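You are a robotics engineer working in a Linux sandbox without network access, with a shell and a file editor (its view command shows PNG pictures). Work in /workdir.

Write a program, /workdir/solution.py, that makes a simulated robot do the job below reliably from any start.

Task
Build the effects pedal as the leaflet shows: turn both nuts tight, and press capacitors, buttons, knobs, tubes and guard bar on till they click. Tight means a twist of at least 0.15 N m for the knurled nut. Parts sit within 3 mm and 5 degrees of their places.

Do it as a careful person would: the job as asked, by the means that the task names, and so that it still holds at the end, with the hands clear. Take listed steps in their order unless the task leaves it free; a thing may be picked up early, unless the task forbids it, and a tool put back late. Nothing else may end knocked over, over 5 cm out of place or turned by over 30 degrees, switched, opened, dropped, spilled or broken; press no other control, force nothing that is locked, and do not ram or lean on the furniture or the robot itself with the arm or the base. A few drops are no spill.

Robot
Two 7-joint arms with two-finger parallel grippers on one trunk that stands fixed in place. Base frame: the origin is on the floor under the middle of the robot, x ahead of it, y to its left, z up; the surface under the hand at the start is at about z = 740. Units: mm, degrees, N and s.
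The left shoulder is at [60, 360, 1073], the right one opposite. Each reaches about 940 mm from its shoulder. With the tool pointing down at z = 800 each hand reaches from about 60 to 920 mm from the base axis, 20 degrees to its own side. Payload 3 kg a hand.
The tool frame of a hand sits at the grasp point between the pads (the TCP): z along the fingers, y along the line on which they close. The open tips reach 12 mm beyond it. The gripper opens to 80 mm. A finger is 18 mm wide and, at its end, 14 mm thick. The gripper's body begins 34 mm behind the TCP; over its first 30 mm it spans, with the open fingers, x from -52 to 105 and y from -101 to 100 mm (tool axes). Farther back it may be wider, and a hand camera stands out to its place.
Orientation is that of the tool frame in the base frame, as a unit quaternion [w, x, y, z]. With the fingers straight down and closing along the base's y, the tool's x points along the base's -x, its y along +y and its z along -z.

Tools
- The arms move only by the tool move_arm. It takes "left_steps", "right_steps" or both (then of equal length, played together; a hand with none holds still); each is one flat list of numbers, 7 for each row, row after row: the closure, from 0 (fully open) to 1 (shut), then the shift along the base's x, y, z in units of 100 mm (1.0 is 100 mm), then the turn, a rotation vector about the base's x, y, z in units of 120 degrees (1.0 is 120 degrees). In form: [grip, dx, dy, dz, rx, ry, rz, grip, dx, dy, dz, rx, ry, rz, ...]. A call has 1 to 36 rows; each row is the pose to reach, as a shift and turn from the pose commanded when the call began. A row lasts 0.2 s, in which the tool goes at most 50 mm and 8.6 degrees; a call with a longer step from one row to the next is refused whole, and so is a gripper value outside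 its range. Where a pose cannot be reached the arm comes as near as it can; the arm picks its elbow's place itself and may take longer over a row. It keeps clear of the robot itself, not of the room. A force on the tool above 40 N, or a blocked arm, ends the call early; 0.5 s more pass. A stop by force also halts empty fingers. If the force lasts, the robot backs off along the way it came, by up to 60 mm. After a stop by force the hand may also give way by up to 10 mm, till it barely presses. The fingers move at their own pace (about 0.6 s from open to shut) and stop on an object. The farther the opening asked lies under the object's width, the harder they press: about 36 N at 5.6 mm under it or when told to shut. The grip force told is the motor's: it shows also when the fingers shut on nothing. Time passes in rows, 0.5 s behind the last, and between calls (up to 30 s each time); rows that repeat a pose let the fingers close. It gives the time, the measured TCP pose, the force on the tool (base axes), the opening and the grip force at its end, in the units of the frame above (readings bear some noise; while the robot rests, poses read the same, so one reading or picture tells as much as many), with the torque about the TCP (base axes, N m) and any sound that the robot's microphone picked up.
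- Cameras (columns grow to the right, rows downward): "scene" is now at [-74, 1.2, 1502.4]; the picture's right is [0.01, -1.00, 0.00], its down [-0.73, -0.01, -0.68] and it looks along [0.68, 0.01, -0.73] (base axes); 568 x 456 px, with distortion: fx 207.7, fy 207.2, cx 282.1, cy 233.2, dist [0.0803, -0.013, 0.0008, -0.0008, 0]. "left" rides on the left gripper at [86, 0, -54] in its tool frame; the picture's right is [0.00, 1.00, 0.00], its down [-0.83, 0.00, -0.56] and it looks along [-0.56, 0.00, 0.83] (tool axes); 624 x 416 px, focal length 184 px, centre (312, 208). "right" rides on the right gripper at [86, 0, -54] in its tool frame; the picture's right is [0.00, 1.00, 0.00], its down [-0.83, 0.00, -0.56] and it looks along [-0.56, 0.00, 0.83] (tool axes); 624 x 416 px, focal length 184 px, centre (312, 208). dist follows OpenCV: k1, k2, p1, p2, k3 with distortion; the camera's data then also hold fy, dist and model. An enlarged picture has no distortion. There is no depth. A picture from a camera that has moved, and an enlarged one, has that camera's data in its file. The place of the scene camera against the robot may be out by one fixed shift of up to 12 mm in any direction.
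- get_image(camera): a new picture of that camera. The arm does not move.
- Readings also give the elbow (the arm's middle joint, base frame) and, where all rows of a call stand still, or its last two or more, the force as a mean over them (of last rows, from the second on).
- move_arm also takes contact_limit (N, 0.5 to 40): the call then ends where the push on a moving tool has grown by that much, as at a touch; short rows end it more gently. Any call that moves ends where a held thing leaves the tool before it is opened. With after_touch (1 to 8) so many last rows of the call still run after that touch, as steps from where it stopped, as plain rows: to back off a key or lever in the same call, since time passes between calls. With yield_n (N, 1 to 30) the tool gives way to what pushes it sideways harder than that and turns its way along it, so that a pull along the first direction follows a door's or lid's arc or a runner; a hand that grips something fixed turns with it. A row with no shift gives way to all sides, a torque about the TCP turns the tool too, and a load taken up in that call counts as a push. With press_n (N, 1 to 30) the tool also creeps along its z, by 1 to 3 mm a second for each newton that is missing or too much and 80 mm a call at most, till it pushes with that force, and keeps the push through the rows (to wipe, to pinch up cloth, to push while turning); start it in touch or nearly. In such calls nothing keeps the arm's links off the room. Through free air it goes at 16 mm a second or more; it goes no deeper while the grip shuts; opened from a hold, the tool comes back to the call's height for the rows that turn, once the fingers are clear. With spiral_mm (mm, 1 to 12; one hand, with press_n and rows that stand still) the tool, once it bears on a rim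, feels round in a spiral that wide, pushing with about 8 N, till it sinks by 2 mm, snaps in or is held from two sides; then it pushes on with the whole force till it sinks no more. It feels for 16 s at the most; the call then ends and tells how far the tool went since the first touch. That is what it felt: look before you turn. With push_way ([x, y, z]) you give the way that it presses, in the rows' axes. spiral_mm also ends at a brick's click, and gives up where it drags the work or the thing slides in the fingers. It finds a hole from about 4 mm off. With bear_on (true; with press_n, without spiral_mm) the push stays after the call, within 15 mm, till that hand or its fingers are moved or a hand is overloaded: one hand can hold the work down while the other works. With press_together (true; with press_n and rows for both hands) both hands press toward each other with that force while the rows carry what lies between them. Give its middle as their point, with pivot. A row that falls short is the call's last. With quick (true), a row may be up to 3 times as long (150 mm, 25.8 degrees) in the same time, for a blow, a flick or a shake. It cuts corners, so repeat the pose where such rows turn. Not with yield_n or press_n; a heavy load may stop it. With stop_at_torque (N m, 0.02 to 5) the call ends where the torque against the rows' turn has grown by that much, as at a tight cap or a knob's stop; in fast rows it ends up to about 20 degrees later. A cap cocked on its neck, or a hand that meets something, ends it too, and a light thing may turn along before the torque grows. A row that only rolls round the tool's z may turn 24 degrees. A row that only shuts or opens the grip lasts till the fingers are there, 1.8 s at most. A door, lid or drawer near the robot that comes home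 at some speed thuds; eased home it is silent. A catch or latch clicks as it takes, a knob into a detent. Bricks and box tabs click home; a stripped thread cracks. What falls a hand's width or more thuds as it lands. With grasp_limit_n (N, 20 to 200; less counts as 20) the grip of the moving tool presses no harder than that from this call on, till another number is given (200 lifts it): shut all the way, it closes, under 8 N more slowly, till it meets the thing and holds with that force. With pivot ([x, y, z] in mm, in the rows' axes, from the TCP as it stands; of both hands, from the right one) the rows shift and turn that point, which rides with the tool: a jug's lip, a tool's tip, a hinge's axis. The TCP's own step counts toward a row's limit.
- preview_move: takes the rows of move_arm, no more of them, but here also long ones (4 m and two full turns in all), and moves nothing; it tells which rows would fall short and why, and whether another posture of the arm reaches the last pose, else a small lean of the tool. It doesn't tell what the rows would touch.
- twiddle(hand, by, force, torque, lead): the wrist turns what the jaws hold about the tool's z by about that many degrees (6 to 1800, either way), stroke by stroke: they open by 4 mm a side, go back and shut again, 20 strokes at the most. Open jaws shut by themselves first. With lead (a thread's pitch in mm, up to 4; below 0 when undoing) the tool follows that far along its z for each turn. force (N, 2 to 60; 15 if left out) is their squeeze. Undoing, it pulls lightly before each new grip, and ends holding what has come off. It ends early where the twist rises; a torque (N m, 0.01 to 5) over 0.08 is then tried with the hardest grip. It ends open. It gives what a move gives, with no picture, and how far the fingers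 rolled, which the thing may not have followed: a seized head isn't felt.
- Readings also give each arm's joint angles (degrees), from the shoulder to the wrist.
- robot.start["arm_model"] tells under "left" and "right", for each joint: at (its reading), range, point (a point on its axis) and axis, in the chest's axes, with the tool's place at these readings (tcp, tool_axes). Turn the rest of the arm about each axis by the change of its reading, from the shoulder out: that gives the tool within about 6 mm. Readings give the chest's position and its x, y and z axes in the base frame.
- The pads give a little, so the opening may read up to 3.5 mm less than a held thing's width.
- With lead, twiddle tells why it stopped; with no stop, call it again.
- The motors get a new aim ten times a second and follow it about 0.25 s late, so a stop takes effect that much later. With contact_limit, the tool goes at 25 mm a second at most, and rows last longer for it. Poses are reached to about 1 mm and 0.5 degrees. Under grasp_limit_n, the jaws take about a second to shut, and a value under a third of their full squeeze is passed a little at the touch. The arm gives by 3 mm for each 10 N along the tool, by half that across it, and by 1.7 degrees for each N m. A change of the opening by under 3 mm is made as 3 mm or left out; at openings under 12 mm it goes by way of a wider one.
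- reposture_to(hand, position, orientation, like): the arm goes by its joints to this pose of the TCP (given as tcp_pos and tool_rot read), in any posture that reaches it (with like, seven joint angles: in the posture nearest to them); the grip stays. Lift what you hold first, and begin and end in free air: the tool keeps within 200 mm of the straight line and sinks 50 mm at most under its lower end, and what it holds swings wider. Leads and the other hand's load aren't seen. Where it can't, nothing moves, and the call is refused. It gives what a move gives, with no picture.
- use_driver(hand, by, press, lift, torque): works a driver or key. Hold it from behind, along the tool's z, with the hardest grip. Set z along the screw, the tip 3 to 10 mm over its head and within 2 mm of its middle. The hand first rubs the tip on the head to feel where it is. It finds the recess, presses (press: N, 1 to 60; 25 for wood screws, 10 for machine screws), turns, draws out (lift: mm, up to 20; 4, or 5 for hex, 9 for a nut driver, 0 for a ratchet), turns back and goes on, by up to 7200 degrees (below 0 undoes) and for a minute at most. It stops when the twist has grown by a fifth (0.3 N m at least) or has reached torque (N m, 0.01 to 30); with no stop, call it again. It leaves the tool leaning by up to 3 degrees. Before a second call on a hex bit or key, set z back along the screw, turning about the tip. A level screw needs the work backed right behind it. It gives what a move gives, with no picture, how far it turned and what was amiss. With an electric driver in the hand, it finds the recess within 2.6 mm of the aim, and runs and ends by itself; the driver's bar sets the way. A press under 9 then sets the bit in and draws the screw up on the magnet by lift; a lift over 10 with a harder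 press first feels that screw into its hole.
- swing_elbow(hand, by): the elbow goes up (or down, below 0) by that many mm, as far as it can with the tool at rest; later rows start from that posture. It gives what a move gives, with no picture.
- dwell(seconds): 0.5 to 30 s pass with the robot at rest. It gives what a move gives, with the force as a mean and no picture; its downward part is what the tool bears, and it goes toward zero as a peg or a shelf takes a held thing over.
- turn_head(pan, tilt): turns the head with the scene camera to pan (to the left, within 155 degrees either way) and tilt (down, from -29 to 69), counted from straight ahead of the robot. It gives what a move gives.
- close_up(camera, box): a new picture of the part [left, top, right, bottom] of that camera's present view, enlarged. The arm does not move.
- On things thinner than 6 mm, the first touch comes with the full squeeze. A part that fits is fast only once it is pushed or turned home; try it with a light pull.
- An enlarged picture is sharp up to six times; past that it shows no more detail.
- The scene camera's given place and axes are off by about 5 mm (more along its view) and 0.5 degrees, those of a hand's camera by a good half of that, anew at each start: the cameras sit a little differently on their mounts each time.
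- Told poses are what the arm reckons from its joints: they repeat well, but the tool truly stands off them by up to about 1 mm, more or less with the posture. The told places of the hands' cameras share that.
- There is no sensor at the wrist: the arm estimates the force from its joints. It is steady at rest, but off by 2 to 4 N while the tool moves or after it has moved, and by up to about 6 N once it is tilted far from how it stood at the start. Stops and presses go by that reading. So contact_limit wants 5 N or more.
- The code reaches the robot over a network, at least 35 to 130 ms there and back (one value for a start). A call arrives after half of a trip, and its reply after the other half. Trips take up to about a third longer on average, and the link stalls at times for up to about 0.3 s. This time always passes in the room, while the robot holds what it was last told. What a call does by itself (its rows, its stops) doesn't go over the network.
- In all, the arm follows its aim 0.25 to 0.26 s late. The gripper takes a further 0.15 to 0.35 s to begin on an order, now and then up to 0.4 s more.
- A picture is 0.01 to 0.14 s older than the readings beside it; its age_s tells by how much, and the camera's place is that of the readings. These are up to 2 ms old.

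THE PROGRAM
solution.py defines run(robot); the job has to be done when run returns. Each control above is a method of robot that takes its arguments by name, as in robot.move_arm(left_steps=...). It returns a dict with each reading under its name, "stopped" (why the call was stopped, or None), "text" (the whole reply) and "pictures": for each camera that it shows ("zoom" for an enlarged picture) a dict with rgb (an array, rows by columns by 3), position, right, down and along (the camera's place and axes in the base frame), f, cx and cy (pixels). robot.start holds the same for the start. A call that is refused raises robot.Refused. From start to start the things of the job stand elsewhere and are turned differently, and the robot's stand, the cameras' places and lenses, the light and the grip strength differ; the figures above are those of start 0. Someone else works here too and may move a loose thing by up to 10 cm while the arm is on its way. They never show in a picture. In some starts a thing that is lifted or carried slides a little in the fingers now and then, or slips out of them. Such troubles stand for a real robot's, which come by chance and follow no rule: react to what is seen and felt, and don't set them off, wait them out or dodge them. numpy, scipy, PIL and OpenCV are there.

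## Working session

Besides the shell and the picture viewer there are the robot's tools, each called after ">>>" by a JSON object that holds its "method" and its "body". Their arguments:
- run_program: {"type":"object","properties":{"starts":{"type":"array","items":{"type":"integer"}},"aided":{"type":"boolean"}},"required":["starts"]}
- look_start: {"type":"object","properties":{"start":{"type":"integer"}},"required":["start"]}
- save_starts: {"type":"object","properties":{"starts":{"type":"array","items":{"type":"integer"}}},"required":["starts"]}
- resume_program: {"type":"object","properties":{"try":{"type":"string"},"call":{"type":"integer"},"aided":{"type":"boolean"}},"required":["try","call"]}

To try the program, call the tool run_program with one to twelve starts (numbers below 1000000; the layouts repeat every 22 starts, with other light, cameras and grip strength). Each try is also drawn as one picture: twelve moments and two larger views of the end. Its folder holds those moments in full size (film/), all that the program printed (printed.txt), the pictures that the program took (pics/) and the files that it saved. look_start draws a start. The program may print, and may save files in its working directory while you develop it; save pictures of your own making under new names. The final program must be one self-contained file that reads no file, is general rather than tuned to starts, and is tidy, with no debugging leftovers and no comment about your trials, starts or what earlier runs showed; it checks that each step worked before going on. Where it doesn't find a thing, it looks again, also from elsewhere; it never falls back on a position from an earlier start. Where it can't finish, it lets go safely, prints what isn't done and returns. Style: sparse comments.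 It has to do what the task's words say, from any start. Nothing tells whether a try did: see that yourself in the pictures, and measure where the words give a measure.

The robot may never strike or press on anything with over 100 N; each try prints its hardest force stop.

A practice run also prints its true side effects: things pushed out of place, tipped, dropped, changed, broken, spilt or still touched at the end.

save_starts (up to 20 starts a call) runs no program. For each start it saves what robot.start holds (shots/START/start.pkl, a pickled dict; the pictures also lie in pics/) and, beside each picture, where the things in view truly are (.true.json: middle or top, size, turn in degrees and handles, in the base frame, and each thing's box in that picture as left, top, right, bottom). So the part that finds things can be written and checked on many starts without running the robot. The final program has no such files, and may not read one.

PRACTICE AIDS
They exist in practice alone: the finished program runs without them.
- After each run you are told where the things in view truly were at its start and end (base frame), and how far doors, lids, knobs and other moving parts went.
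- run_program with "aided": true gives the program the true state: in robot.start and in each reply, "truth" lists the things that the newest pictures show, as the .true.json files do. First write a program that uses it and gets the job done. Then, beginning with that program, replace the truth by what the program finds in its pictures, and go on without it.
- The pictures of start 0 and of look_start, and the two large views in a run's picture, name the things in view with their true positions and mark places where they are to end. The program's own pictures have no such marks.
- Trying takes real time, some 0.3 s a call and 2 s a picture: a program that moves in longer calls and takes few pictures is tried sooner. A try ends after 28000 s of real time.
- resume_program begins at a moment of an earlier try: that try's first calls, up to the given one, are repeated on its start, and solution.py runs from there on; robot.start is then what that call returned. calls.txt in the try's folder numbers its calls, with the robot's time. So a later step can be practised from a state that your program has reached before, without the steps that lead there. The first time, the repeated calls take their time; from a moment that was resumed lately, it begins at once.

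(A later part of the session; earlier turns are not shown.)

```bash
cd /workdir && cat src/40_sight.py src/05_dev.py; cat lg.py; cat dev/lib.py
```

```text
# ---------------------------------------------------------------- finding things

TRAY = 9
CELL = 1.5
FAINT, SURE = 0.4, 0.58


class Thing:
    def __init__(self, kind, pose, score=1.0):
        self.kind, self.pose, self.score = kind, pose, score
        self.fixed = kind.name in ("base", "stand", "leaflet", "holder")
        self.inspected = self.carried = self.cleared = False
        self.setbacks = 0

    @property
    def pose(self):
        return self._pose

    @pose.setter
    def pose(self, pose):
        self._pose, self.points = pose, pose @ self.kind.points
        self.bounds = self.points.min(0), self.points.max(0)

    @property
    def sure(self):
        return self.fixed or self.score > SURE

    def distance(self, P):
        return self.kind.distance(self.pose.inv @ P)

    def overlaps(self, other):
        return (norm(self.pose.p - other.pose.p) < self.kind.size + other.kind.size and
                min(other.distance(np.vstack([self.points, self.pose.p])).min(), self.distance(other.points).min()) < -3)


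class Bench:
    """The mat on its tray, the table around it, and what is known to be on them."""

    def __init__(self, middle):
        self.level, self.middle, self.things, self.mistakes = middle[2], middle, [], []
        self.mat, self.half, self.front = Pose(middle), vec(400, 500), -np.inf
        xs, ys = np.arange(-250, 235, CELL), np.arange(-460, 460, CELL)
        self.cells = middle + grid(xs, ys, [0]).reshape(len(xs), len(ys), 3)
        self.bare = np.zeros(self.cells.shape[:2], bool)

    def of(self, kind):
        return [thing for thing in self.things if thing.kind is kind]

    def with_things(self, things):
        bench = copy(self)
        bench.things = list(things)
        return bench

    def inside(self, P):
        """How far within the tray's border."""
        return (self.half - abs((self.mat.inv @ P)[..., :2])).min(-1)

    def floor(self, P, overhang=0):
        return self.level - TRAY * (self.inside(P) < -overhang)

    def support(self, p):
        """The height of the surface under a point."""
        heights = [self.floor(p, 4)]
        for thing in self.things:
            deck, q = thing.kind.deck, thing.pose.inv @ p
            if deck and q[2] > deck.hi[2] and (abs(q[:2]) < deck.hi[:2]).all():
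                heights.append((thing.pose @ vec(*q[:2], deck.hi[2]))[2])
        return max(heights)

    def over_floor(self, P):
        above = P[:, 2] - self.level
        return np.minimum(above + TRAY, np.maximum(above, -self.inside(P)))

    def clearance(self, P, ignore=(), limit=20):
        """The distance of each point from the nearest thing, up to the limit."""
        gap, lo, hi = np.full(len(P), float(limit)), P.min(0) - limit, P.max(0) + limit
        for thing in self.things:
            low, high = thing.bounds
            if thing not in ignore and (low < hi).all() and (high > lo).all():
                near = ((P > low - limit) & (P < high + limit)).all(1)
                if near.any():
                    gap[near] = np.minimum(gap[near], thing.distance(P[near]))
        return gap

    def screened(self, P, eye, own):
        """The share of the points that large things hide from the eye."""
        near = [t for t in self.things if t.kind.big and t not in own and norm(t.pose.p - P[0]) < 300]
        return float(hidden(P, eye, [Placed(solid, t.pose) for t in near for solid in t.kind.opaque], 0).mean())

    def rectangle(self, mask):
        """The pose and half sizes of the smallest rectangle around the cells."""
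        centre, size, degrees = cv2.minAreaRect((self.cells[mask] - self.middle)[:, :2].astype(np.float32))
        return Pose(self.middle + vec(*centre, 0), turn(Z, degrees)), vec(*size) / 2


class View:
    """Pictures from one camera position, laid out on the bench's cells at a height over the mat or over a thing's deck."""

    def __init__(self, pictures, bench, height=10, on=None):
        self.pictures, self.bench, self.eye = pictures, bench, pictures[0].camera.p
        self.ground = (on.pose @ on.kind.deck.hi)[2] if on else bench.level
        self.P = P = bench.cells + (self.ground - bench.level + height) * Z
        self.tints, self.source = np.zeros(P.shape, np.float32), np.full(P.shape[:2], -1)
        best = np.zeros(P.shape[:2])
        if on:
            best[(abs((bench.of(BASE)[0].pose.inv @ P)[..., :2]) > BASE.deck.hi[:2] + 10).any(-1)] = np.inf
        for k, picture in enumerate(pictures):
            uv = picture.project(P)
            merit = np.minimum(np.minimum(uv, vec(picture.width, picture.height) - uv).min(-1), 60) * picture.f
            take = merit > best
            take[take] = picture.shows(P[take])
            self.tints[take], self.source[take], best[take] = picture.tint(P[take]), k, merit[take]
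        self.free = (self.source >= 0).astype(np.uint8)

    def slid(self, P, z):
        """The points, moved along their lines of sight to a level."""
        return self.eye + (P - self.eye) * (z - self.eye[2]) / np.minimum(P[..., 2:] - self.eye[2], -40)

    def blank(self, thing):
        for P in (thing.pose @ solid.points for solid in thing.kind.solids):
            if self.ground == self.bench.level or P[:, 2].max() > self.ground + 1:
                cells = (self.slid(P, self.P[0, 0, 2]) - self.P[0, 0]) / CELL
                hull = cv2.convexHull(np.round(cells[:, 1::-1]).astype(np.int32))
                cv2.fillConvexPoly(self.free, hull, 0)
                cv2.polylines(self.free, [hull], True, 0, 3)

    def peaks(self, cue, radius, count):
        """The cells around which a patch of the cue stands out most."""
        cue = (cue * self.free).astype(np.float32)
        narrow, wide = (cv2.GaussianBlur(cue, (0, 0), k * radius / CELL) for k in (0.7, 1.6))
        response, found = (narrow - 0.8 * wide) * (self.source >= 0), []
        while len(found) < count and response.max() > 0.035:
            found.append(np.unravel_index(response.argmax(), response.shape))
            cv2.circle(response, (int(found[-1][1]), int(found[-1][0])), int(1.8 * radius / CELL), 0, -1)
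        return found

    def sightings(self, kind, count):
        within = self.bench.inside(self.P) > {STAND: 14, BAR: -50}.get(kind, -np.inf)
        cue = kind.cue(self.tints) * within * (self.P[..., 0] > self.bench.front + 8)
        height = {COVER: 30, TRANSFORMER: 20}.get(kind, 10)
        radius = {BAR: 66, TUBE: 16}.get(kind, 30 if kind.patch > 30 else 10)
        found = []
        for cell in self.peaks(cue, kind.patch, count):
            point = self.slid(self.P[cell], self.ground + self.bench.floor(self.P[cell]) - self.bench.level + height)
            around = point + 0.6 * kind.size * grid((-1, 0, 1), (-1, 0, 1), [0])
            shown = [p for p in self.pictures if p.shows(around).any()] if kind.big else []
            thing = locate(kind, point, shown or [self.pictures[self.source[cell]]], self.bench, radius)
            thing.score *= 1 - 0.4 * ramp(-self.bench.inside(thing.pose.p), 50, 110)
            found.append(thing)
        return [thing for thing in found if thing.pose.p[0] > self.bench.front]


def agreement(kind, pose, pictures):
    """How much more the part's place than its surroundings has the part's colour."""
    inside, outside = [], []
    for picture in pictures:
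        spots = pose @ kind.spots
        halo = pose.p + (kind.size + 5) * rim(1, 0, ANY)[:, 0] @ swing(Z, picture.camera.p - pose.p).T
        if kind is BAR:
            halo = pose @ np.vstack([kind.spots * vec(1, 1 + 0.2 * s, 1) + 12 * s * Z for s in SIDES])
        spots, halo = spots[picture.shows(spots)], halo[picture.shows(halo)]
        for P, rates in ((spots, inside), (halo, outside)):
            tints = picture.tint(P)
            if len(halo) > 4:
                tints[:, 2] = picture.light(P) - np.median(picture.light(halo))
            rates += list(kind.cue(tints))
    return np.mean(inside or [0]) - (2 if kind is BAR else 0 if kind.big else 1) * np.mean(outside or [0])


def rated(kind, fit, pictures):
    """The fitted thing with a score. Shiny parts mirror their neighbours, so from close by their edges count most."""
    tint = ramp(agreement(kind, fit.pose, pictures), 0.05, 0.7 if kind is STAND else 0.5)
    shiny = kind is BAR or kind in (TUBE, NUT) and pictures[0].scale(fit.pose.p) > 3.5
    least = 0.7 if shiny else 0.3
    edges = ramp(fit.seen, 0.15, 0.55) * fit.quality / {TUBE: 0.75, BAR: 0.55}.get(kind, 1)
    return Thing(kind, fit.pose, float((least + (1 - least) * tint) * edges))


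def best(things):
    return max(things, key=lambda thing: thing.score)


def tilts(pose, degrees):
    return [pose.nudged(np.r_[0, 0, 0, degrees * heading(a)]) for a in range(0, 360, 60)]


def locate(kind, point, pictures, bench, radius):
    """The thing that best explains the pictures, lying at rest within the radius of the point."""
    step = 5 if kind.patch > 30 else 3 if kind is BAR else 2
    poses = [Pose((*point[:2], bench.support(point) + height), R) for R, height in kind.rests]
    if kind is STAND:
        poses = [pose.shifted(58 * s * pose.R[:, 1]) for pose in poses for s in SIDES]
    poses = sweep(kind, poses, pictures, level_shifts(radius, step), step)
    upright = [pose for pose in poses[3:] if kind.round and pose.axis[2] > 0.9]
    spread = (6, 6, 4, 5, 5, 5) if kind is BOARD else (6, 6, 1, 1, 1, 5) if kind.big else (4, 4, 1.5, 8, 8, 8)
    reaches = (6, 4, 3, 2, 1.2) if step > 2 else (2.5, 1.5, 1)
    return best(rated(kind, Fit(kind, pose, pictures, spread, reaches), pictures) for pose in poses[:3] + upright)


def flipped(pose):
    return pose @ Pose(R=turn(X, 180))


def resting(kind, R):
    """The nearest attitude in which the part lies flat, and the height of its origin then."""
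    ups = [(s * rest[2], height) for rest, height in kind.rests for s in SIDES]
    if kind.round:
        ups = [(np.sign(R[2, 2]) * Z, kind.half), (unit(R[2] * vec(1, 1, 0)), kind.radius)]
    up, height = max(ups, key=lambda rest: R[2] @ rest[0])
    return swing(R @ up, Z) @ R, height


def at_rest(kind, pose, bench):
    R, height = resting(kind, pose.R)
    return Pose((*pose.p[:2], bench.support(pose.p) + height), R)


def lies_flat(thing, bench, degrees=3):
    return norm(thing.pose.gap(at_rest(thing.kind, thing.pose, bench))[3:]) < degrees


def refine(thing, pictures, bench, radius=8):
    """The thing as close pictures show it: flat on the bench, unless a tilt explains them clearly better."""
    kind = thing.kind

    def fitted(pose, spread, reaches=(2.5, 1.5, 0.9, 0.6)):
        pose = Fit(kind, pose, pictures, spread, reaches).pose
        if kind is TUBE and not thing.inspected and abs(pose.axis[2]) < 0.6:
            pose = flipped(pose) if sum(tube_marks(pose, picture) for picture in pictures) < 0 else pose
        return rated(kind, Fit(kind, pose, pictures, spread, (0.8, 0.6)), pictures)

    free, level = (5, 5, 5, 15, 15, 15), (4, 4, 0.4, 1, 1, 8)
    starts = sweep(kind, [thing.pose], pictures, level_shifts(radius, 2), 2)
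    if thing.inspected:
        spread = (3, 3, 0.5, 1, 1, 3) if lies_flat(thing, bench) else (3, 3, 1.5, 3, 3, 3)
        return best(fitted(pose, spread) for pose in [thing.pose] + starts)
    if not kind.big:
        starts.append(locate(kind, thing.pose.p, pictures, bench, radius).pose)
    loose = best(fitted(pose, free) for pose in starts)
    if kind is BOARD:
        return loose
    flat = best(fitted(at_rest(kind, pose, bench), level) for pose in starts + [loose.pose])
    others = [t for t in bench.things if norm(t.pose.p - thing.pose.p) > 5]
    propped = abs(bench.inside(flat.pose.p)) < kind.size or any(t.distance(flat.points).min() < 1 for t in others)
    if not kind.big and (propped or flat.score < 0.6):
        loose = best([loose] + [fitted(pose, free, (3, 2, 1.3, 0.9)) for pose in tilts(loose.pose, 22)])
    return loose if loose.score > flat.score + (0.04 if propped and not lies_flat(loose, bench, 6) else 0.2) else flat


def tube_marks(pose, picture):
    """Above zero if the pose has the tube's shiny cap at its top, and the striped pins at its foot."""
    out = unit((pose.inv @ picture.camera.p) * vec(1, 1, 0))

    def band(r, z):
        P = pose @ vec(*[r * turn(Z, a) @ out + (z + dz) * Z for a in range(-45, 46, 3) for dz in (-0.7, 0, 0.7)])
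        return picture.light(P).reshape(-1, 3).mean(1) if picture.shows(P).mean() > 0.7 else np.zeros(31)

    foot, top = band(6.4, -21), band(6.4, 21)
    stripes = [abs(light[4:] - light[:-4]).mean() for light in (band(6, -16.6), band(6, 16.6))]
    return (top.mean() - foot.mean()) * (top.any() and foot.any()) + stripes[0] - stripes[1]


def top_marks(thing, picture):
    """Above zero if the end that the picture shows says that the part's z points to its top."""
    kind, pose = thing.kind, thing.pose
    end = np.sign((picture.camera.p - pose.p) @ pose.axis)
    middle, ring = (pose @ np.concatenate([rim(r, end * kind.half, ANY)[:, 0] for r in radii])
                    for radii in ((0.8, 1.6, 2.4), (kind.radius - 3.5, kind.radius - 2)))
    facing = end * unit(picture.camera.p - middle[0]) @ pose.axis
    if picture.shows(middle).mean() < 0.9:
        return 0.0
    if kind is CAPACITOR:
        foot = kind.cue(picture.tint(middle)).mean()
    else:
        foot = ramp(np.median(picture.light(ring)) - np.percentile(picture.light(middle), 30), 0.06, 0.26)
    return float(end * ramp(facing, 0.15, 0.45) * (1 - 2 * foot))


def aligned(kind, pose, reference):
    """Of the poses that look like this one, the nearest to the reference."""
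    if kind.round:
        sign = 1 if kind is TUBE else np.sign(pose.axis @ reference.axis)
        return Pose(pose.p, swing(reference.axis, sign * pose.axis) @ reference.R)
    axes = [X, Y, Z] if kind is TRANSFORMER else [Z] if kind in (STAND, BAR) else []
    return min([pose] + [pose @ Pose(R=turn(axis, 180)) for axis in axes], key=lambda p: norm(p.gap(reference)[3:]))


def mat_tint(picture, P):
    """The mat is the bluest large area on the table."""
    tints = picture.tint(P[picture.shows(P)]) + picture.mount.cast
    blue = tints[:, 1] - tints[:, 0]
    return np.median(tints[blue > np.percentile(blue, 80) - 0.12], 0) * vec(1, 1, 0)


def patches(mask, least):
    """The connected patches of a mask that cover at least so many square mm."""
    n, labels, stats, _ = cv2.connectedComponentsWithStats(mask.astype(np.uint8))
    return [labels == k for k in range(1, n) if stats[k, cv2.CC_STAT_AREA] * CELL ** 2 >= least]


def find_mat(bench, views):
    """Takes the mat's place, and that of the table's front edge, from views."""
    wood = np.any([(wooden(view.tints) > 0.4) & (view.free > 0) for view in views], 0)
    bench.front = bench.cells[np.argmax(wood.mean(1) > 0.35), 0, 0]
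    plain = np.any([(like(view.tints, 0, 0, 0.11) > 0.4) & (view.free > 0) for view in views], 0)
    pieces = patches(cv2.morphologyEx(plain.astype(np.uint8), cv2.MORPH_OPEN, np.ones((5, 5))), 8000)
    if pieces:
        bench.mat, half = bench.rectangle(np.any(pieces, 0))
        bench.half, bench.bare = half + 3.5, np.any(pieces, 0)
        bench.front = min(bench.front, bench.cells[bench.bare][:, 0].min())


def find_leaflet(bench, pictures):
    poses = [Pose(bench.middle + vec(220, 0, -TRAY), R) for R, _ in LEAFLET.rests]
    pose = sweep(LEAFLET, poses, pictures, grid(np.arange(-72, 73, 8), np.arange(-200, 201, 10), [0]), 8)[0]
    fit = Fit(LEAFLET, pose, pictures, (20, 20, 0.5, 0.1, 0.1, 5), (14, 10, 7, 5))
    return Thing(LEAFLET, fit.pose if fit.quality > 0.4 else Pose(bench.middle + vec(180, 0, -TRAY)), fit.quality)


def find_holders(bench, views):
    """The wooden rails and rings on the mat, as blocks to keep clear of."""
    wood = np.any([(wooden(view.tints) > 0.4) & (view.free > 0) for view in views], 0) & (bench.inside(bench.cells) > 14)
    holders = []
    for patch in patches(cv2.morphologyEx(wood.astype(np.uint8), cv2.MORPH_OPEN, np.ones((2, 2))), 90):
        pose, (a, b) = bench.rectangle(patch)
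        solid = Post(max(a, b), (0, 12)) if min(a, b) > 0.8 * max(a, b) else Box((-a, a), (-b, b), (0, 9))
        holders.append(Thing(Kind("holder", [solid], None, None, [], 0, np.hypot(a, b) + 6, []), pose))
    return holders


def stood(stand):
    """The bar's pose in its stand."""
    return stand.pose.shifted(43 * Z)


def holds_bar(stand, pictures):
    fit = Fit(BAR.untoned, stood(stand), pictures, (1, 1, 1, 1, 1, 1))
    return fit.quality > 0.5 and fit.seen > 0.5


def take_stock(bench, views, wanted):
    """Adds the things that the views show to the bench, up to the wanted number of each kind.
    Those seen but faintly so far have to give way to better ones."""
    def admit(found):
        for thing in sorted(found, key=lambda t: -t.score):
            mistaken = any(kind is thing.kind and norm(p - thing.pose.p) < 8 for kind, p in bench.mistakes)
            solid = [t for t in bench.things if t.kind.cue and (t.kind, thing.kind) != (STAND, BAR)]
            if (thing.score > FAINT and len(bench.of(thing.kind)) < wanted[thing.kind] and not mistaken
                    and not any(thing.overlaps(t) for t in solid)):
                for new in [thing] + [Thing(BAR, stood(thing))] * (thing.kind is STAND):
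                    bench.things.append(new)
                    for view in views:
                        view.blank(new)

    def seek(kind):
        lacking = wanted[kind] - len(bench.of(kind))
        if lacking <= 0:
            return []
        found = [thing for view in views for thing in view.sightings(kind, 2 if kind.patch > 30 else lacking + 3)]
        if kind is BAR:
            found += [Thing(BAR, stood(stand)) for stand in bench.of(STAND) for view in views if holds_bar(stand, view.pictures)]
        return found + [thing for thing in faint if thing.kind is kind]

    faint = [thing for thing in bench.things if not thing.sure]
    bench.things = [thing for thing in bench.things if thing.sure]
    for view in views:
        for thing in bench.things:
            view.blank(thing)
    for kind in wanted:
        if kind.size > 25 and not kind.round and kind is not BAR:
            admit(seek(kind))
    admit([thing for kind in wanted if kind.round and kind not in (NUT, CREAM_KNOB) for thing in seek(kind)])
    admit([thing for kind in wanted if kind in (NUT, CREAM_KNOB) for thing in seek(kind)])
    if BAR in wanted:
        admit(seek(BAR))
import time, pickle, numpy as np
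DEV = dict(log=None, n=0, pics=[], tag='', t0=time.time(), truth=None, t=0)
def log(*a):
    if DEV['log'] is None: DEV['log'] = open('log.txt', 'w') if DEV.get('live') else __import__('sys').stdout
    with np.printoptions(precision=1, suppress=True, linewidth=200):
        print(*[round(float(x), 2) if isinstance(x, (float, np.floating)) else x for x in a], file=DEV['log'], flush=True)
def note_call(tool, args, r):
    DEV['n'] += 1
    if r.get('truth'): DEV['truth'] = r['truth']
    DEV['t'] = r.get('t', DEV['t'])
    if tool == 'close_up': return
    h = args.get('hand') or ('left' if 'left_steps' in args else 'right')
    extra = [l[:170] for l in r['text'].split('\n') if not l.startswith(('left_', 'right_', 'chest', 'head', 't:', 'stops so far')) and 'joints allow' not in l]
    opt = {k: v for k, v in args.items() if not k.endswith('steps') and k not in ('hand', 'position', 'orientation', 'like')}
    log(f"  .{DEV['n']} {tool[:4]} {h[0]}", r.get(h + '_tcp_pos'), 'F', r.get(h + '_contact_force'), 'w', r.get(h + '_width'), 'j', [int(v) for v in r.get(h + '_joint angles', [])], opt or '', *extra)
def note_picture(p, arm):
    p.id = len(DEV['pics'])
    DEV['pics'].append(dict(n=DEV['n'], tag=DEV['tag'], hand=arm.name, tool=(p.tool.p, p.tool.R), cam=(p.mount.pose.p, p.mount.pose.R), cast=p.mount.cast,
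        arms=[((a.pose.p, a.pose.R), a.width) for a in arm.rig.arms], truth=DEV['truth'],
        loads=[a.load and (a.load.kind.name, a.in_hand.p.copy(), a.in_hand.R.copy()) for a in arm.rig.arms],
        things=[(t.kind.name, t.pose.p, t.pose.R, t.fixed) for t in DEV['job'].bench.things if t.kind.edges], level=DEV['job'].bench.level))
    DEV['tag'] = ''
    pickle.dump(DEV['pics'], open('index.pkl', 'wb'))
def true_of(name, near):
    ts = [t for t in DEV['truth'] or [] if name.split()[-1] in t['name'] and (name.split()[0] in t['name'])]
    if not ts: return ''
    t = min(ts, key=lambda t: np.linalg.norm(np.array(t['centre']) - near))
    return f"TRUE d {(np.array(t['centre']) - near).round(1)} tilt {t['tilt']} yaw {t['yaw']}"
def dump_bench(job):
    b = job.bench
    pickle.dump(dict(middle=b.middle, mat=(b.mat.p, b.mat.R), half=b.half, bare=np.packbits(b.bare), things=[(t.kind.name, t.pose.p, t.pose.R, t.kind.solids[0].__dict__ if t.kind.name == 'holder' else None) for t in b.things]), open('bench.pkl', 'wb'))
import sys,re
f=f'/workdir/runs/{sys.argv[1]}/log.txt'
mode=sys.argv[2] if len(sys.argv)>2 else 'top'
lo,hi=(int(sys.argv[3]),int(sys.argv[4])) if len(sys.argv)>4 else (0,99999)
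n=0
for l in open(f):
    l=re.sub(r'\s+',' ',l.strip()).replace('[ ','[').replace(' ]',']').replace('. ',' ').replace('.]',']').replace(', ',',').replace('np.float64','').replace('array','')
    m=re.match(r'\.(\d+) ',l)
    if m:
        n=int(m[1])
        if mode=='top':
            t=re.sub(r'^.*? j \[[^\]]*\]\s*(\{.*?\})?','',l).strip()
            t=re.sub(r'stopped in row \d+ \(\w+ hand\): the force on the tool changed.*','',t); t=re.sub(r'; the commanded pose.*','',t)
            if t and lo<=n<=hi: print(f' .{n}',t[:160])
            continue
        if mode=='quiet': continue
    if lo<=n<=hi and not (len(sys.argv)>5 and re.match(sys.argv[5],l)): print(l[:(330 if mode=='all' else 150)])
import sys,glob,pickle,os,importlib,types
sys.path.insert(0,'/workdir'); sys.path.insert(0,'/workdir/dev')
from mont import mont
for _f in sorted(glob.glob('/workdir/src/*.py')): exec(compile(open(_f).read(),_f,'exec'))
np.set_printoptions(precision=2,suppress=True,linewidth=170)
def bgr(pic,g=0.7): return np.ascontiguousarray((255*(pic.rgb[...,::-1]/255.)**g).astype(np.uint8))
def overlay(pic,model,pose,im=None,col=None,up=1):
    im=bgr(pic) if im is None else im
    t=Trace(pic,model,pose)
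    if len(t.P)==0: return im
    t.match(2); m=t.misses(pose)
    for uv,w,e in zip(t.uv,t.weight,m):
        cv2.circle(im,(int(round(uv[0]*4)),int(round(uv[1]*4))),4,col or ((0,255,0) if w>0.5 and abs(e)<1.5 else (255,0,255)),-1,cv2.LINE_AA,2)
    return im
def crop(im,uv,w,h,z=1):
    M=np.array([[z,0,w/2-z*uv[0]],[0,z,h/2-z*uv[1]]],float); return cv2.warpAffine(im,M,(w,h),flags=cv2.INTER_LINEAR)
def orthop(pic,O,ex,ey,ru,rv,res=0.2,grid=10):
    u=np.arange(ru[0],ru[1],res); v=np.arange(rv[1],rv[0],-res)
    P=np.array(O,float)+u[None,:,None]*np.array(ex,float)+v[:,None,None]*np.array(ey,float)
    im=cv2.remap(bgr(pic),pic.project(P).astype(np.float32),None,cv2.INTER_CUBIC)
    o=im.copy()
    for g in range(int(np.ceil(ru[0]/grid))*grid,int(ru[1])+1,grid):
        x=int(round((g-ru[0])/res)); cv2.line(o,(x,0),(x,im.shape[0]),(0,255,0),1); cv2.putText(im,str(g),(x+2,10),0,0.35,(0,255,255))
    for g in range(int(np.ceil(rv[0]/grid))*grid,int(rv[1])+1,grid):
        y=int(round((rv[1]-g)/res)); cv2.line(o,(0,y),(im.shape[1],y),(0,255,0),1); cv2.putText(im,str(g),(1,y-2),0,0.35,(0,255,255))
    return cv2.addWeighted(im,0.75,o,0.25,0)
def fitdims(dims,items,mounts,reaches=(4,2.5,1.5,1,0.6,0.5),fixed=()):
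    """items: list of (pose,[pics]); fits dims, poses, mounts"""
    keys=[k for k in dims if k not in fixed]; dims=dict(dims); poses=[i[1] for i in items]
    nm=len(mounts); d0=dict(dims); base=[m.error for m in mounts]
    x=np.zeros(len(keys)+6*len(items)+6*nm)
    def un(x):
        d=dict(d0); d.update({k:d0[k]+v for k,v in zip(keys,x)}); o=len(keys)
        return d,[p.nudged(x[o+6*i:o+6*i+6]) for i,p in enumerate(poses)],[b.nudged(x[o+6*len(items)+6*i:][:6]) for i,b in enumerate(base)]
    for reach in reaches:
        d,ps,ms=un(x)
        for m,e in zip(mounts,ms): m.error=e
        tr=[]
        for i,(make,_,pics,_) in enumerate(items):
            for p in pics:
                mod=make(d); t=Trace(p,mod,ps[i])
                if len(t.P)<4: continue
                t.match(max(2,round(reach*p.scale(ps[i].p))))
                eye=ps[i].inv@p.camera.p; E=np.concatenate(mod.edges(eye))[:,0]
                from scipy.spatial import cKDTree
                idx=cKDTree(E).query(t.P)[1]; D=[]
                for k in keys:
                    for h in (1e-3,-1e-3):
                        dd=dict(d); dd[k]+=h; E2=np.concatenate(make(dd).edges(eye))[:,0]
                        if E2.shape==E.shape: D.append((E2-E)[idx]/h); break
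                    else: D.append(0*t.P)
                tr.append((i,t,t.P.copy(),np.array(D).reshape(len(keys),len(t.P),3)))
        x0=x.copy()
        def mis(x):
            _,ps,ms=un(x); out=[]
            for i,t,P,D in tr:
                t.P=P+np.tensordot((x-x0)[:len(keys)],D,1)
                e=ms[mounts.index(t.picture.mount)] if t.picture.mount in mounts else t.picture.mount.error
                out.append(t.misses(ps[i],t.picture.told@e))
            return np.concatenate(out)
        w=np.concatenate([t.weight for _,t,_,_ in tr])
        x=solve(mis,w,[max(1,reaches[0]/2)]*len(keys)+[v for i in items for v in i[3]]+[3,3,3,.3,.3,.3]*nm,x,max(1,reach*1.2))
        r=mis(x); print('reach',reach,'q',np.mean(w/(1+(r/1.5)**4)).round(2),end='; ')
    d,ps,ms=un(x)
    for m,e in zip(mounts,ms): m.error=e
    print(); print({k:round(float(v),2) for k,v in d.items()})
    for p,i in zip(ps,items):
        if i[3][0]>.01: print('pose',p.p,rotvec(p.R))
    for m in mounts: print('mount',m.error.p,rotvec(m.error.R))
    return d,ps
import json
class FakeArm:
    def __init__(s,n): s.name=n
KINDS={k.name:k for k in (BASE,BOARD,COVER,STAND,BAR,LEAFLET,TRANSFORMER,NUT,TUBE,CAPACITOR,BUTTON,CREAM_KNOB,YELLOW_KNOB,TEAL_KNOB)}
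def load(run,mounts=None,use_saved=True):
    if not run.startswith('/'): run='/workdir/runs/'+run.replace('/','_start')
    idx=pickle.load(open(run+'/index.pkl','rb')); files=sorted(glob.glob(run+'/pics/*_zoom.png'),key=lambda f:int(os.path.basename(f).split('_')[0]))
    class L:
        def __len__(s): return min(len(idx),len(files))
        def __getitem__(s,i):
            e=idx[i]; d=json.load(open(files[i][:-4]+'.json')); d['rgb']=cv2.imread(files[i])[...,::-1]; tool=Pose(*e['tool'])
            if 'cam' in e: m=Mount(Pose(*e['cam'])); m.cast=e['cast']
            else: m=Mount(tool.inv@Pose(d['position'],Rotation.from_matrix(np.array([d['right'],d['down'],d['along']]).T).as_matrix())@Pose(*e['mount']))
            p=Picture(d,m,tool,[(Pose(*a),hand_solids(w)) for a,w in e['arms']]); p.tag=e['tag']; p.hand=e['hand']; p.truth=e['truth']; p.id=i; p.e=e
            k=0 if e['hand']=='left' else 1; p.width_mm=e['arms'][k][1]
            p.load=e.get('loads',[0,0])[k]; p.load=p.load and (KINDS[p.load[0]],Pose(*p.load[1:]))
            return p
        def tagged(s,t,hand=None): return [s[i] for i in range(len(s)) if idx[i]['tag'].startswith(t) and hand in(None,idx[i]['hand'])]
    l=L(); l.idx=idx; return l
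def bench_of(pic):
    e=pic.e; base=[t for t in e['things'] if t[0]=='base'][0]; b=Bench(vec(*base[1][:2],e['level'])); b.mat=Pose(b.middle+vec(-20,0,0)); b.half=vec(169,348.5); b.bare=b.inside(b.cells)>4
    for n,p,R,f in e['things']: t=Thing(KINDS[n],Pose(p,R)); t.pose=t.pose.shifted(40*Z*(n=='guard bar' and R[2,2]>.9 and not f and p[2]<e['level']+10)); t.fixed=f; b.things.append(t)
    return b
DATA=[0,1,2,3,8,9,10,13,17,18]
def true_things(s):
    import truth; return truth.things(s%22)
def true_base(s): return np.array([t['centre'] for t in true_things(s) if 'base' in t['name']][0])-[0,0,34]
```

```bash
cd /workdir && grep -an "CARRY\|TROUBLE\|DONE\|tight route\|PLAN" runs/019_start19/log.txt | cut -c1-150 | head -70
```

```text
26:PLAN circuit board [541.4 346.3 753.6] ('left', 0.6, 80) t 77.6
54:DONE circuit board TRUE d [ 0.9  0.4 19.4] tilt 0 yaw -90.0 t 107.0
59:PLAN transformer [ 522.1 -173.9  761. ] ('right', 4.6, 40) t 114.1
87:DONE transformer TRUE d [ 0.8  0.7 -0.5] tilt 0 yaw -90.0 t 143.4
92:PLAN capacitor [585.2 210.7 755.7] ('left', 4.0, np.float64(24.0)) t 150.9
285:DONE capacitor TRUE d [ 0.3 -0.  -0.7] tilt 0 yaw 131.0 t 339.2
289:TROUBLE the capacitor is not where it was seen
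301:PLAN capacitor [805.8 202.  755.9] None t 375.3
302:CARRY capacitor ('left', 0.9, np.float64(24.00000000006284), 0) to [589.6  65.  756. ]
325:PLAN capacitor [590.8  66.4 756.1] ('right', 0.6, np.float64(24.0)) t 403.9
490:DONE capacitor TRUE d [-0.8 -0.8 -0.4] tilt 0 yaw -153.0 t 571.6
494:PLAN cover [743.4 312.5 749.7] ('left', 1.5, 34) t 579.7
521:DONE cover TRUE d [-0.3 -0.6 22.5] tilt 0 yaw -90.0 t 612.1
525:PLAN nut [666.2 -57.3 754. ] ('right', 1.6, 34) t 618.0
679:DONE nut TRUE d [-0.  -1.  -0.1] tilt 0 yaw -42.0 t 912.1
684:PLAN nut [809.2  95.4 754. ] None t 920.2
685:CARRY nut ('left', 6.2, 34, 0) to [589.6  65.  754. ]
708:PLAN nut [590.4  65.2 754. ] ('left', 2.4, 34) t 956.9
855:DONE nut TRUE d [-0.4  0.4 -0. ] tilt 0 yaw 130.0 t 1227.4
859:PLAN button [833.2  -0.4 756.2] ('right', 5.9, 33.0) t 1232.6
987:DONE button TRUE d [-0.6 -0.8 -2. ] tilt 0 yaw 1.0 t 1354.5
991:PLAN button [516.8  39.2 756.5] None t 1357.5
992:CARRY button ('right', 5.3, 33.0, 44) to [589.6  65.  763.8]
1004:tight route -52.0 -52.5
1006:TROUBLE the right hand met something on its way
1008:tight route -52.0 -52.5
1010:TROUBLE the right hand met something on its way
1012:tight route -52.0 -52.5
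1014:TROUBLE the right hand met something on its way
1016:tight route -52.0 -52.5
1018:TROUBLE the right hand met something on its way
1020:tight route -52.0 -52.5
1022:TROUBLE the right hand met something on its way
1024:tight route -52.0 -52.5
1026:TROUBLE the right hand met something on its way
1028:tight route -52.0 -52.5
1030:TROUBLE the right hand met something on its way
1032:tight route -52.0 -52.5
1034:TROUBLE the right hand met something on its way
1036:tight route -52.0 -52.5
1038:TROUBLE the right hand met something on its way
1040:tight route -52.0 -52.5
1042:TROUBLE the right hand met something on its way
1044:tight route -52.0 -52.5
1046:TROUBLE the right hand met something on its way
1048:tight route -52.0 -52.5
1050:TROUBLE the right hand met something on its way
1052:tight route -52.0 -52.5
1054:TROUBLE the right hand met something on its way
1056:tight route -52.0 -52.5
1058:TROUBLE the right hand met something on its way
1060:tight route -52.0 -52.5
1062:TROUBLE the right hand met something on its way
1064:tight route -52.0 -52.5
1066:TROUBLE the right hand met something on its way
1068:tight route -52.0 -52.5
1070:TROUBLE the right hand met something on its way
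1072:tight route -52.0 -52.5
1074:TROUBLE the right hand met something on its way
1076:tight route -52.0 -52.5
1078:TROUBLE the right hand met something on its way
1080:tight route -52.0 -52.5
1082:TROUBLE the right hand met something on its way
1084:tight route -52.0 -52.5
1086:TROUBLE the right hand met something on its way
1088:tight route -52.0 -52.5
1090:TROUBLE the right hand met something on its way
```

```bash
cd /workdir && grep -an "CARRY\|TROUBLE\|DONE\|tight route\|PLAN" runs/019_start21/log.txt | cut -c1-150 | head -70
```

```text
21:PLAN circuit board [542.7 204.4 756.7] ('left', 0.9, 80) t 61.7
49:DONE circuit board TRUE d [-0.4 -0.2 18.9] tilt 0 yaw -90.0 t 92.4
53:PLAN transformer [773.4  58.6 761.3] ('left', 4.7, 40) t 97.2
81:DONE transformer TRUE d [ 0.9  0.5 -1.2] tilt 0 yaw 90.0 t 125.5
86:PLAN capacitor [ 767.4 -343.7  756.3] None t 132.8
87:CARRY capacitor ('right', 4.6, np.float64(30.0), 1) to [539.9   5.2 756.7]
99:TROUBLE the capacitor slipped out of the right hand
111:PLAN capacitor [ 759.7 -334.   756.4] None t 177.2
112:CARRY capacitor ('right', 4.5, np.float64(30.0), 1) to [539.9   5.2 756.7]
113:tight route -6.01 -4.21
122:TROUBLE the fingers met something beside the capacitor
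127:PLAN capacitor [ 750.9 -198.9  756.5] ('right', 3.8, np.float64(24.0)) t 193.8
536:DONE capacitor TRUE d [ 0.  -0.3 -1.2] tilt 0 yaw -109.0 t 561.4
541:PLAN capacitor [ 756.8 -333.2  756.7] None t 570.5
542:CARRY capacitor ('right', 5.4, np.float64(30.0), 15) to [539.9   5.2 756.7]
543:tight route -1.05 2.08
552:TROUBLE the fingers met something beside the capacitor
557:PLAN capacitor [ 757.3 -333.4  756.6] None t 591.3
558:CARRY capacitor ('right', 9.9, np.float64(30.0), 15) to [539.9   5.2 756.7]
559:tight route -1.15 1.71
568:TROUBLE the fingers met something beside the capacitor
573:PLAN capacitor [ 757.1 -333.4  756.6] None t 613.2
574:CARRY capacitor ('right', 10.3, np.float64(30.0), 0) to [539.9   5.2 756.7]
575:tight route -1.03 2.07
584:TROUBLE the fingers met something beside the capacitor
589:PLAN capacitor [ 757.1 -333.3  756.5] None t 635.0
590:CARRY capacitor ('right', 15.0, np.float64(30.0), 15) to [539.9   5.2 756.7]
591:tight route -1.64 1.37
600:TROUBLE the fingers met something beside the capacitor
605:PLAN capacitor [ 757.1 -333.5  756.6] None t 659.0
606:CARRY capacitor ('right', 15.3, np.float64(30.0), 0) to [539.9   5.2 756.7]
607:tight route -1.09 1.77
616:TROUBLE the fingers met something beside the capacitor
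621:PLAN capacitor [ 757.1 -333.6  756.6] None t 681.2
622:CARRY capacitor ('right', 20.2, np.float64(30.0), 15) to [539.9   5.2 756.7]
623:tight route -1.07 2.01
632:TROUBLE the fingers met something beside the capacitor
637:PLAN capacitor [ 757.4 -333.3  756.6] None t 704.8
638:CARRY capacitor ('right', 20.1, np.float64(30.0), 0) to [539.9   5.2 756.7]
639:tight route -1.29 1.74
648:TROUBLE the fingers met something beside the capacitor
653:PLAN capacitor [ 757.  -333.4  756.5] None t 727.4
654:CARRY capacitor ('right', 25.2, np.float64(30.0), 15) to [539.9   5.2 756.7]
655:tight route -1.13 1.9
664:TROUBLE the fingers met something beside the capacitor
669:PLAN capacitor [ 757.3 -333.6  756.6] None t 751.3
670:CARRY capacitor ('right', 25.2, np.float64(30.0), 0) to [539.9   5.2 756.7]
671:tight route -0.17 2.86
680:TROUBLE the fingers met something beside the capacitor
685:PLAN capacitor [ 757.  -333.3  756.5] None t 774.5
686:CARRY capacitor ('right', 30.2, np.float64(30.0), 15) to [539.9   5.2 756.7]
687:tight route -0.54 2.52
696:TROUBLE the fingers met something beside the capacitor
701:PLAN capacitor [ 756.9 -333.6  756.6] None t 798.3
702:CARRY capacitor ('right', 30.5, np.float64(30.0), 0) to [539.9   5.2 756.7]
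703:tight route -1.84 1.03
712:TROUBLE the fingers met something beside the capacitor
717:PLAN capacitor [ 757.9 -333.9  756.6] None t 821.6
718:CARRY capacitor ('right', 13.4, np.float64(30.0), 24) to [524.9  50.2 756.7]
727:TROUBLE the fingers met something beside the capacitor
732:PLAN capacitor [ 757.6 -333.4  756.6] None t 840.8
733:CARRY capacitor ('right', 18.6, np.float64(30.0), 24) to [524.9  50.2 756.7]
742:TROUBLE the fingers met something beside the capacitor
747:PLAN capacitor [ 757.8 -333.9  756.6] None t 861.0
748:CARRY capacitor ('right', 23.6, np.float64(30.0), 24) to [524.9  50.2 756.7]
757:TROUBLE the fingers met something beside the capacitor
762:PLAN capacitor [ 757.5 -333.5  756.5] None t 881.0
763:CARRY capacitor ('right', 34.9, np.float64(30.0), 15) to [539.9   5.2 756.7]
764:tight route -1.4 1.59
773:TROUBLE the fingers met something beside the capacitor
```

```bash
cd /workdir && sed -n 988,1010p runs/019_start19/log.txt | cut -c1-260; echo; sed -n 84,126p runs/019_start21/log.txt | cut -c1-240
```

```text
  .824 move r [515.3, 39.1, 819.1] F [-0.3, 1.3, 0.3] w 79.5 j [16, 34, 24, 113, -23, 36, -23] 
see button [99] 0.99 [516.8  39.2 756.5] [ 2.   3.9  0.1  0.7 -0.9  0. ] tilt 0.11 TRUE d [ 0.2 -1.2 -0.5] tilt 0 yaw 35.0
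marks -0.86
PLAN button [516.8  39.2 756.5] None t 1357.5
CARRY button ('right', 5.3, 33.0, 44) to [589.6  65.  763.8]
  .826 move r [516.5, 39.2, 805.9] F [-1.7, 1.1, 0.8] w 33.2 j [40, 39, 11, 105, -62, 61, -40] 
see button [100] 0.84 [515.8  38.9 756.7] [-1.  -0.2  0.2  1.1  1.1  0. ] tilt 178.56 TRUE d [ 1.2 -0.9 -0.7] tilt 0 yaw 35.0
  .828 move r [515.5, 39.5, 805.4] F [-0.9, 1.7, 0.1] w 33.2 j [39, 39, 12, 106, -61, 60, -40] 
  .829 move r [515.4, 39.3, 786.4] F [-1.4, -0.2, 0.7] w 33.2 j [40, 41, 11, 105, -62, 59, -39] 
  .830 move r [515.6, 39.4, 783.5] F [-0.7, 0.7, 1.0] w 33.2 j [40, 41, 11, 105, -63, 59, -39] 
  .831 move r [515.6, 39.4, 781.1] F [-1.0, 1.5, 2.7] w 33.2 j [40, 42, 11, 105, -63, 59, -38] 
  .832 move r [515.5, 38.8, 764.2] F [-1.1, 1.9, 1.5] w 33.2 j [40, 44, 11, 104, -63, 58, -37] {'contact_limit': 7}
pick button right short 0.51 [ 0.   0.4 -0.5 -0.2 -0.   0.3]
  .833 move r [515.5, 38.8, 764.2] F [-1.3, 2.0, 1.2] w 22.0 j [40, 44, 11, 104, -63, 58, -37] 
  .834 move r [515.5, 39.3, 774.1] F [-0.9, -0.7, 0.1] w 22.0 j [40, 43, 11, 104, -63, 58, -38] 
  .835 move r [515.2, 38.5, 806.1] F [-1.4, 1.2, 0.3] w 22.0 j [39, 38, 12, 106, -62, 60, -40] 
tight route -52.0 -52.5
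  .836 move r [561.0, 53.3, 807.4] F [0.5, -0.1, 3.6] w 22.0 j [49, 40, 0, 116, -128, 60, 21]  stopped in row 12 (right hand): the force on the tool passed its limit at 40 N (the readings are from after the stop); the commanded pose is now the measured one
TROUBLE the right hand met something on its way
  .837 move r [557.6, 27.8, 840.2] F [0.7, 1.1, 2.0] w 22.0 j [49, 33, -1, 123, -130, 59, 22] 
tight route -52.0 -52.5
  .838 move r [571.8, 44.0, 825.4] F [1.2, -0.4, 4.1] w 22.0 j [51, 41, -3, 120, -139, 72, 31]  stopped in row 5 (right hand): the force on the tool passed its limit at 40 N (the readings are from after the stop); the commanded pose is now the measured one
TROUBLE the right hand met something on its way

see capacitor [30] 0.9 [ 767.4 -343.7  756.3] [ 1.5 -0.2 -0.4  1.9 -0.2  2. ] tilt 90.8 TRUE d [-0.4 -0.3 -0.3] tilt 90 yaw -6.0
marks 1.0
PLAN capacitor [ 767.4 -343.7  756.3] None t 132.8
CARRY capacitor ('right', 4.6, np.float64(30.0), 1) to [539.9   5.2 756.7]
  .81 move r [767.4, -343.3, 807.0] F [0.0, 0.3, -1.2] w 30.4 j [6, 47, -5, 87, 4, 45, 5] 
  .82 move r [767.3, -343.4, 808.0] F [-0.5, -0.2, -0.7] w 30.4 j [6, 47, -5, 86, 4, 45, 5] 
  .83 move r [767.5, -343.3, 784.8] F [-0.1, -0.7, -0.9] w 30.4 j [5, 50, -5, 86, 5, 43, 5] 
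  .84 move r [767.1, -343.1, 781.3] F [1.1, 0.5, -0.7] w 30.4 j [6, 50, -5, 86, 4, 43, 5] 
  .85 move r [768.1, -343.0, 780.3] F [0.1, 0.3, -1.0] w 30.4 j [6, 50, -5, 85, 4, 43, 5] 
  .86 move r [767.5, -343.9, 765.2] F [0.4, 0.4, -1.7] w 30.4 j [5, 52, -5, 85, 5, 42, 5] {'contact_limit': 7}
pick capacitor right short -0.33 [-0.1  0.4  0.3 -0.3 -0.1  0.1]
  .87 move r [767.5, -343.8, 765.2] F [1.0, 0.7, -2.5] w 19.1 j [5, 52, -5, 85, 5, 42, 5] 
  .88 move r [767.2, -343.7, 775.3] F [-0.3, -0.1, -2.6] w 19.1 j [5, 51, -5, 85, 5, 43, 5] 
  .89 move r [767.4, -343.0, 807.3] F [0.0, 0.0, -1.1] w 19.1 j [6, 47, -5, 87, 4, 45, 5] 
  .90 move r [743.5, -307.2, 870.2] F [1.5, 0.8, -3.2] w 0.0 j [6, 37, -2, 94, 1, 47, -4]  heard: thud stopped in row 5 (right hand): the held thing left the tool; the commanded pose is now the measured one
TROUBLE the capacitor slipped out of the right hand
  .91 move r [649.3, -98.7, 891.8] F [-0.1, -0.1, -1.5] w 79.9 j [10, 29, 14, 105, -10, 45, -49] 
pedal [31] 0.8 1.0 [ 0.  -0.6 -0.2 -0.   0.1 -0.1] z -0.14
stock guard 1.00 [ 739. -290.  792.]
  .93 move r [550.1, -560.7, 969.1] F [0.6, 0.7, 0.4] w 79.9 j [-13, 4, -8, 129, 1, 46, -23] 
  .94 move l [589.9, 110.2, 1059.7] F [-0.3, -0.5, -0.3] w 80.1 j [13, 7, 12, 111, -1, 61, 26] 
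  .99 move l [549.9, 560.2, 969.5] F [1.1, -0.4, -0.5] w 80.1 j [-10, 4, -11, 129, 1, 46, -23] 
  .100 move r [589.7, -229.4, 1060.2] F [-0.2, 0.3, -1.3] w 79.9 j [4, 0, 9, 119, 0, 60, 14] 
stock guard 1.00 [ 739. -290.  792.] cover 0.94 [690. 185. 750.] tube 1.11 [ 578. -294.  760.] tube 1.09 [ 629. -228.  760.] butto 1.00 [587.  69. 757.] butto 1.00 [ 627. -191.  757.] yello 0.84 [ 553. -158.  758.] capac 0.81 [ 758. -334.  
  .105 move r [760.9, -354.0, 797.1] F [0.1, 0.1, -0.1] w 79.9 j [-11, 48, 14, 88, -14, 44, -91] 
see capacitor [40] 0.86 [ 759.7 -334.   756.4] [ 1.8  0.3 -0.4  2.3 -0.1  3.2] tilt 90.6 TRUE d [ 0.3 -1.  -0.4] tilt 90 yaw -3.0
marks 1.0
PLAN capacitor [ 759.7 -334.   756.4] None t 177.2
CARRY capacitor ('right', 4.5, np.float64(30.0), 1) to [539.9   5.2 756.7]
tight route -6.01 -4.21
  .107 move r [764.9, -333.3, 807.5] F [0.4, -1.6, -1.0] w 30.4 j [6, 47, -4, 87, 4, 45, 2] 
see capacitor [41] 0.93 [ 757.4 -333.8  756.7] [-2.3  0.2  0.3 -0.5  0.  -0.2] tilt 91.08 TRUE d [-0.4  0.8 -0.7] tilt 90 yaw 178.0
  .109 move r [762.6, -333.5, 808.5] F [-0.5, 0.4, -1.3] w 30.4 j [6, 46, -5, 88, 4, 45, 3] 
  .110 move r [762.0, -333.9, 785.2] F [1.4, -0.3, -3.1] w 30.4 j [6, 49, -5, 87, 3, 43, 3] 
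  .111 move r [762.7, -333.5, 781.9] F [1.2, 0.1, -2.5] w 30.4 j [6, 49, -4, 87, 4, 43, 2] 
  .112 move r [762.6, -333.4, 779.8] F [0.9, 0.7, -1.1] w 30.4 j [6, 50, -4, 87, 4, 42, 3] 
  .113 move r [763.2, -333.9, 778.2] F [0.5, 0.2, -0.1] w 30.4 j [6, 50, -5, 87, 3, 42, 3] {'contact_limit': 7} stopped in row 4 (right hand): the force on the tool changed by as much as was asked; the commanded pose now lies on the row's l
pick capacitor right short 12.33 [ -0.8  -0.  -12.3   0.2   0.    0.2]
TROUBLE the fingers met something beside the capacitor
  .114 move r [762.7, -333.0, 820.1] F [-0.8, -1.4, -1.7] w 30.4 j [7, 45, -5, 89, 3, 45, 3] 
  .115 move r [753.0, -194.8, 818.1] F [0.3, 0.1, -2.0] w 80.1 j [10, 47, 4, 86, -4, 46, -24] 
see capacitor [42] 0.76 [ 750.9 -198.9  756.5] [ 2.  -0.6 -0.   0.1 -0.4  0.5] tilt 90.17 TRUE d [ 0.1  0.9 -0.5] tilt 90 yaw 99.0
marks -0.99
```

```bash
cd /workdir && grep -n "def pick" -A26 src_bak_018/70_job.py; grep -n "reach.pose" src/*.py src_bak_018/*.py
```

```text
31:    def pick(self, thing, reach):
32-        arm, up = reach.arm, reach.grasp.way_out(reach.tool)
33-        arm.opening = reach.opening
34-        self.go(arm, reach.tool.shifted(HOVER * up))
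35-        before = thing.pose
36-        shown = self.landmark(thing)
37-        if self.bench.screened(shown.points, arm.pose @ EYE, [thing, shown]) < 0.3:
38-            self.update(thing, [arm.look(shown.points, 10)], 6)
39-        if norm(before.gap(thing.pose)[:3]) > 7 or norm(before.gap(thing.pose)[3:]) > 12:
40-            raise Trouble(f"the {thing.kind.name} has moved")
41-        tool = thing.pose @ before.inv @ reach.tool
42-        clear = min(HOVER, thing.bounds[1][2] - (tool @ finger_points(0))[:, 2].min() + 4)
43-        if reach.grasp.in_holes:
44-            clear = 10
45-        arm.move(tool.shifted(HOVER * up), step=10)
46-        arm.settle(tool.shifted(clear * up))
47-        short = self.lower(arm, tool, -up)
48-        log('pick', thing.kind.name, arm.name, 'short', short, arm.pose.gap(tool))  #DEV
49-        if short > 3:
50-            arm.failures.append(reach.tool)
51-            raise Trouble(f"the fingers met something beside the {thing.kind.name}")
52-        self.take(arm, thing, reach.grasp)
53-        self.bench.things.remove(thing)
54-        arm.origin, up = arm.pose @ arm.in_hand, up if shown is thing else Z
55-        arm.move(arm.pose.shifted(10 * up), step=5)
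56-        arm.move(tool.shifted(HOVER * up), step=12)
57-
src/70_job.py:173:        seat = min((s for s in self.seats if s.kind is kind and not s.thing), key=lambda s: norm(self.place(s).p - reach.pose.p))
src/70_job.py:174:        attitude = self.place(seat).inv @ reach.pose
src_bak_018/70_job.py:170:        seat = min((s for s in self.seats if s.kind is kind and not s.thing), key=lambda s: norm(self.place(s).p - reach.pose.p))
src_bak_018/70_job.py:171:        attitude = self.place(seat).inv @ reach.pose
```

```bash
cd /workdir && ls; ls runs/012_start12 | head -20; ls -d src*; grep -rn "def take" -A14 src_bak_018/70_job.py | head -30
```

```text
build.py
dev
ed.py
lg.py
mont.py
pics
runs
shots
solution.py
src
src_bak_012
src_bak_018
start0
truth.py
bench.pkl
calls.txt
film
film.png
index.pkl
log.txt
pics
printed.txt
solution.py
src
src_bak_012
src_bak_018
14:    def take(self, arm, thing, grasp):
15-        opening = arm.opening
16-        width = arm.grip(0)
17-        if not grasp.least < width < grasp.width + 3:
18-            if width < 3:
19-                self.bench.mistakes.append((thing.kind, thing.pose.p))
20-            arm.grip(opening)
21-            raise Lost(f"the fingers shut at {width:.0f} mm on the {thing.kind.name}")
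22-        arm.load, arm.grasp, arm.in_hand = thing, grasp, arm.pose.inv @ thing.pose
23-        arm.in_hand.p[1] -= (arm.in_hand @ grasp.hold.p)[1]
24-
25-    def let_go(self, arm, gap):
26-        thing, arm.load = arm.load, None
27-        thing.pose = arm.pose @ arm.in_hand
28-        self.bench.things.append(thing)
```

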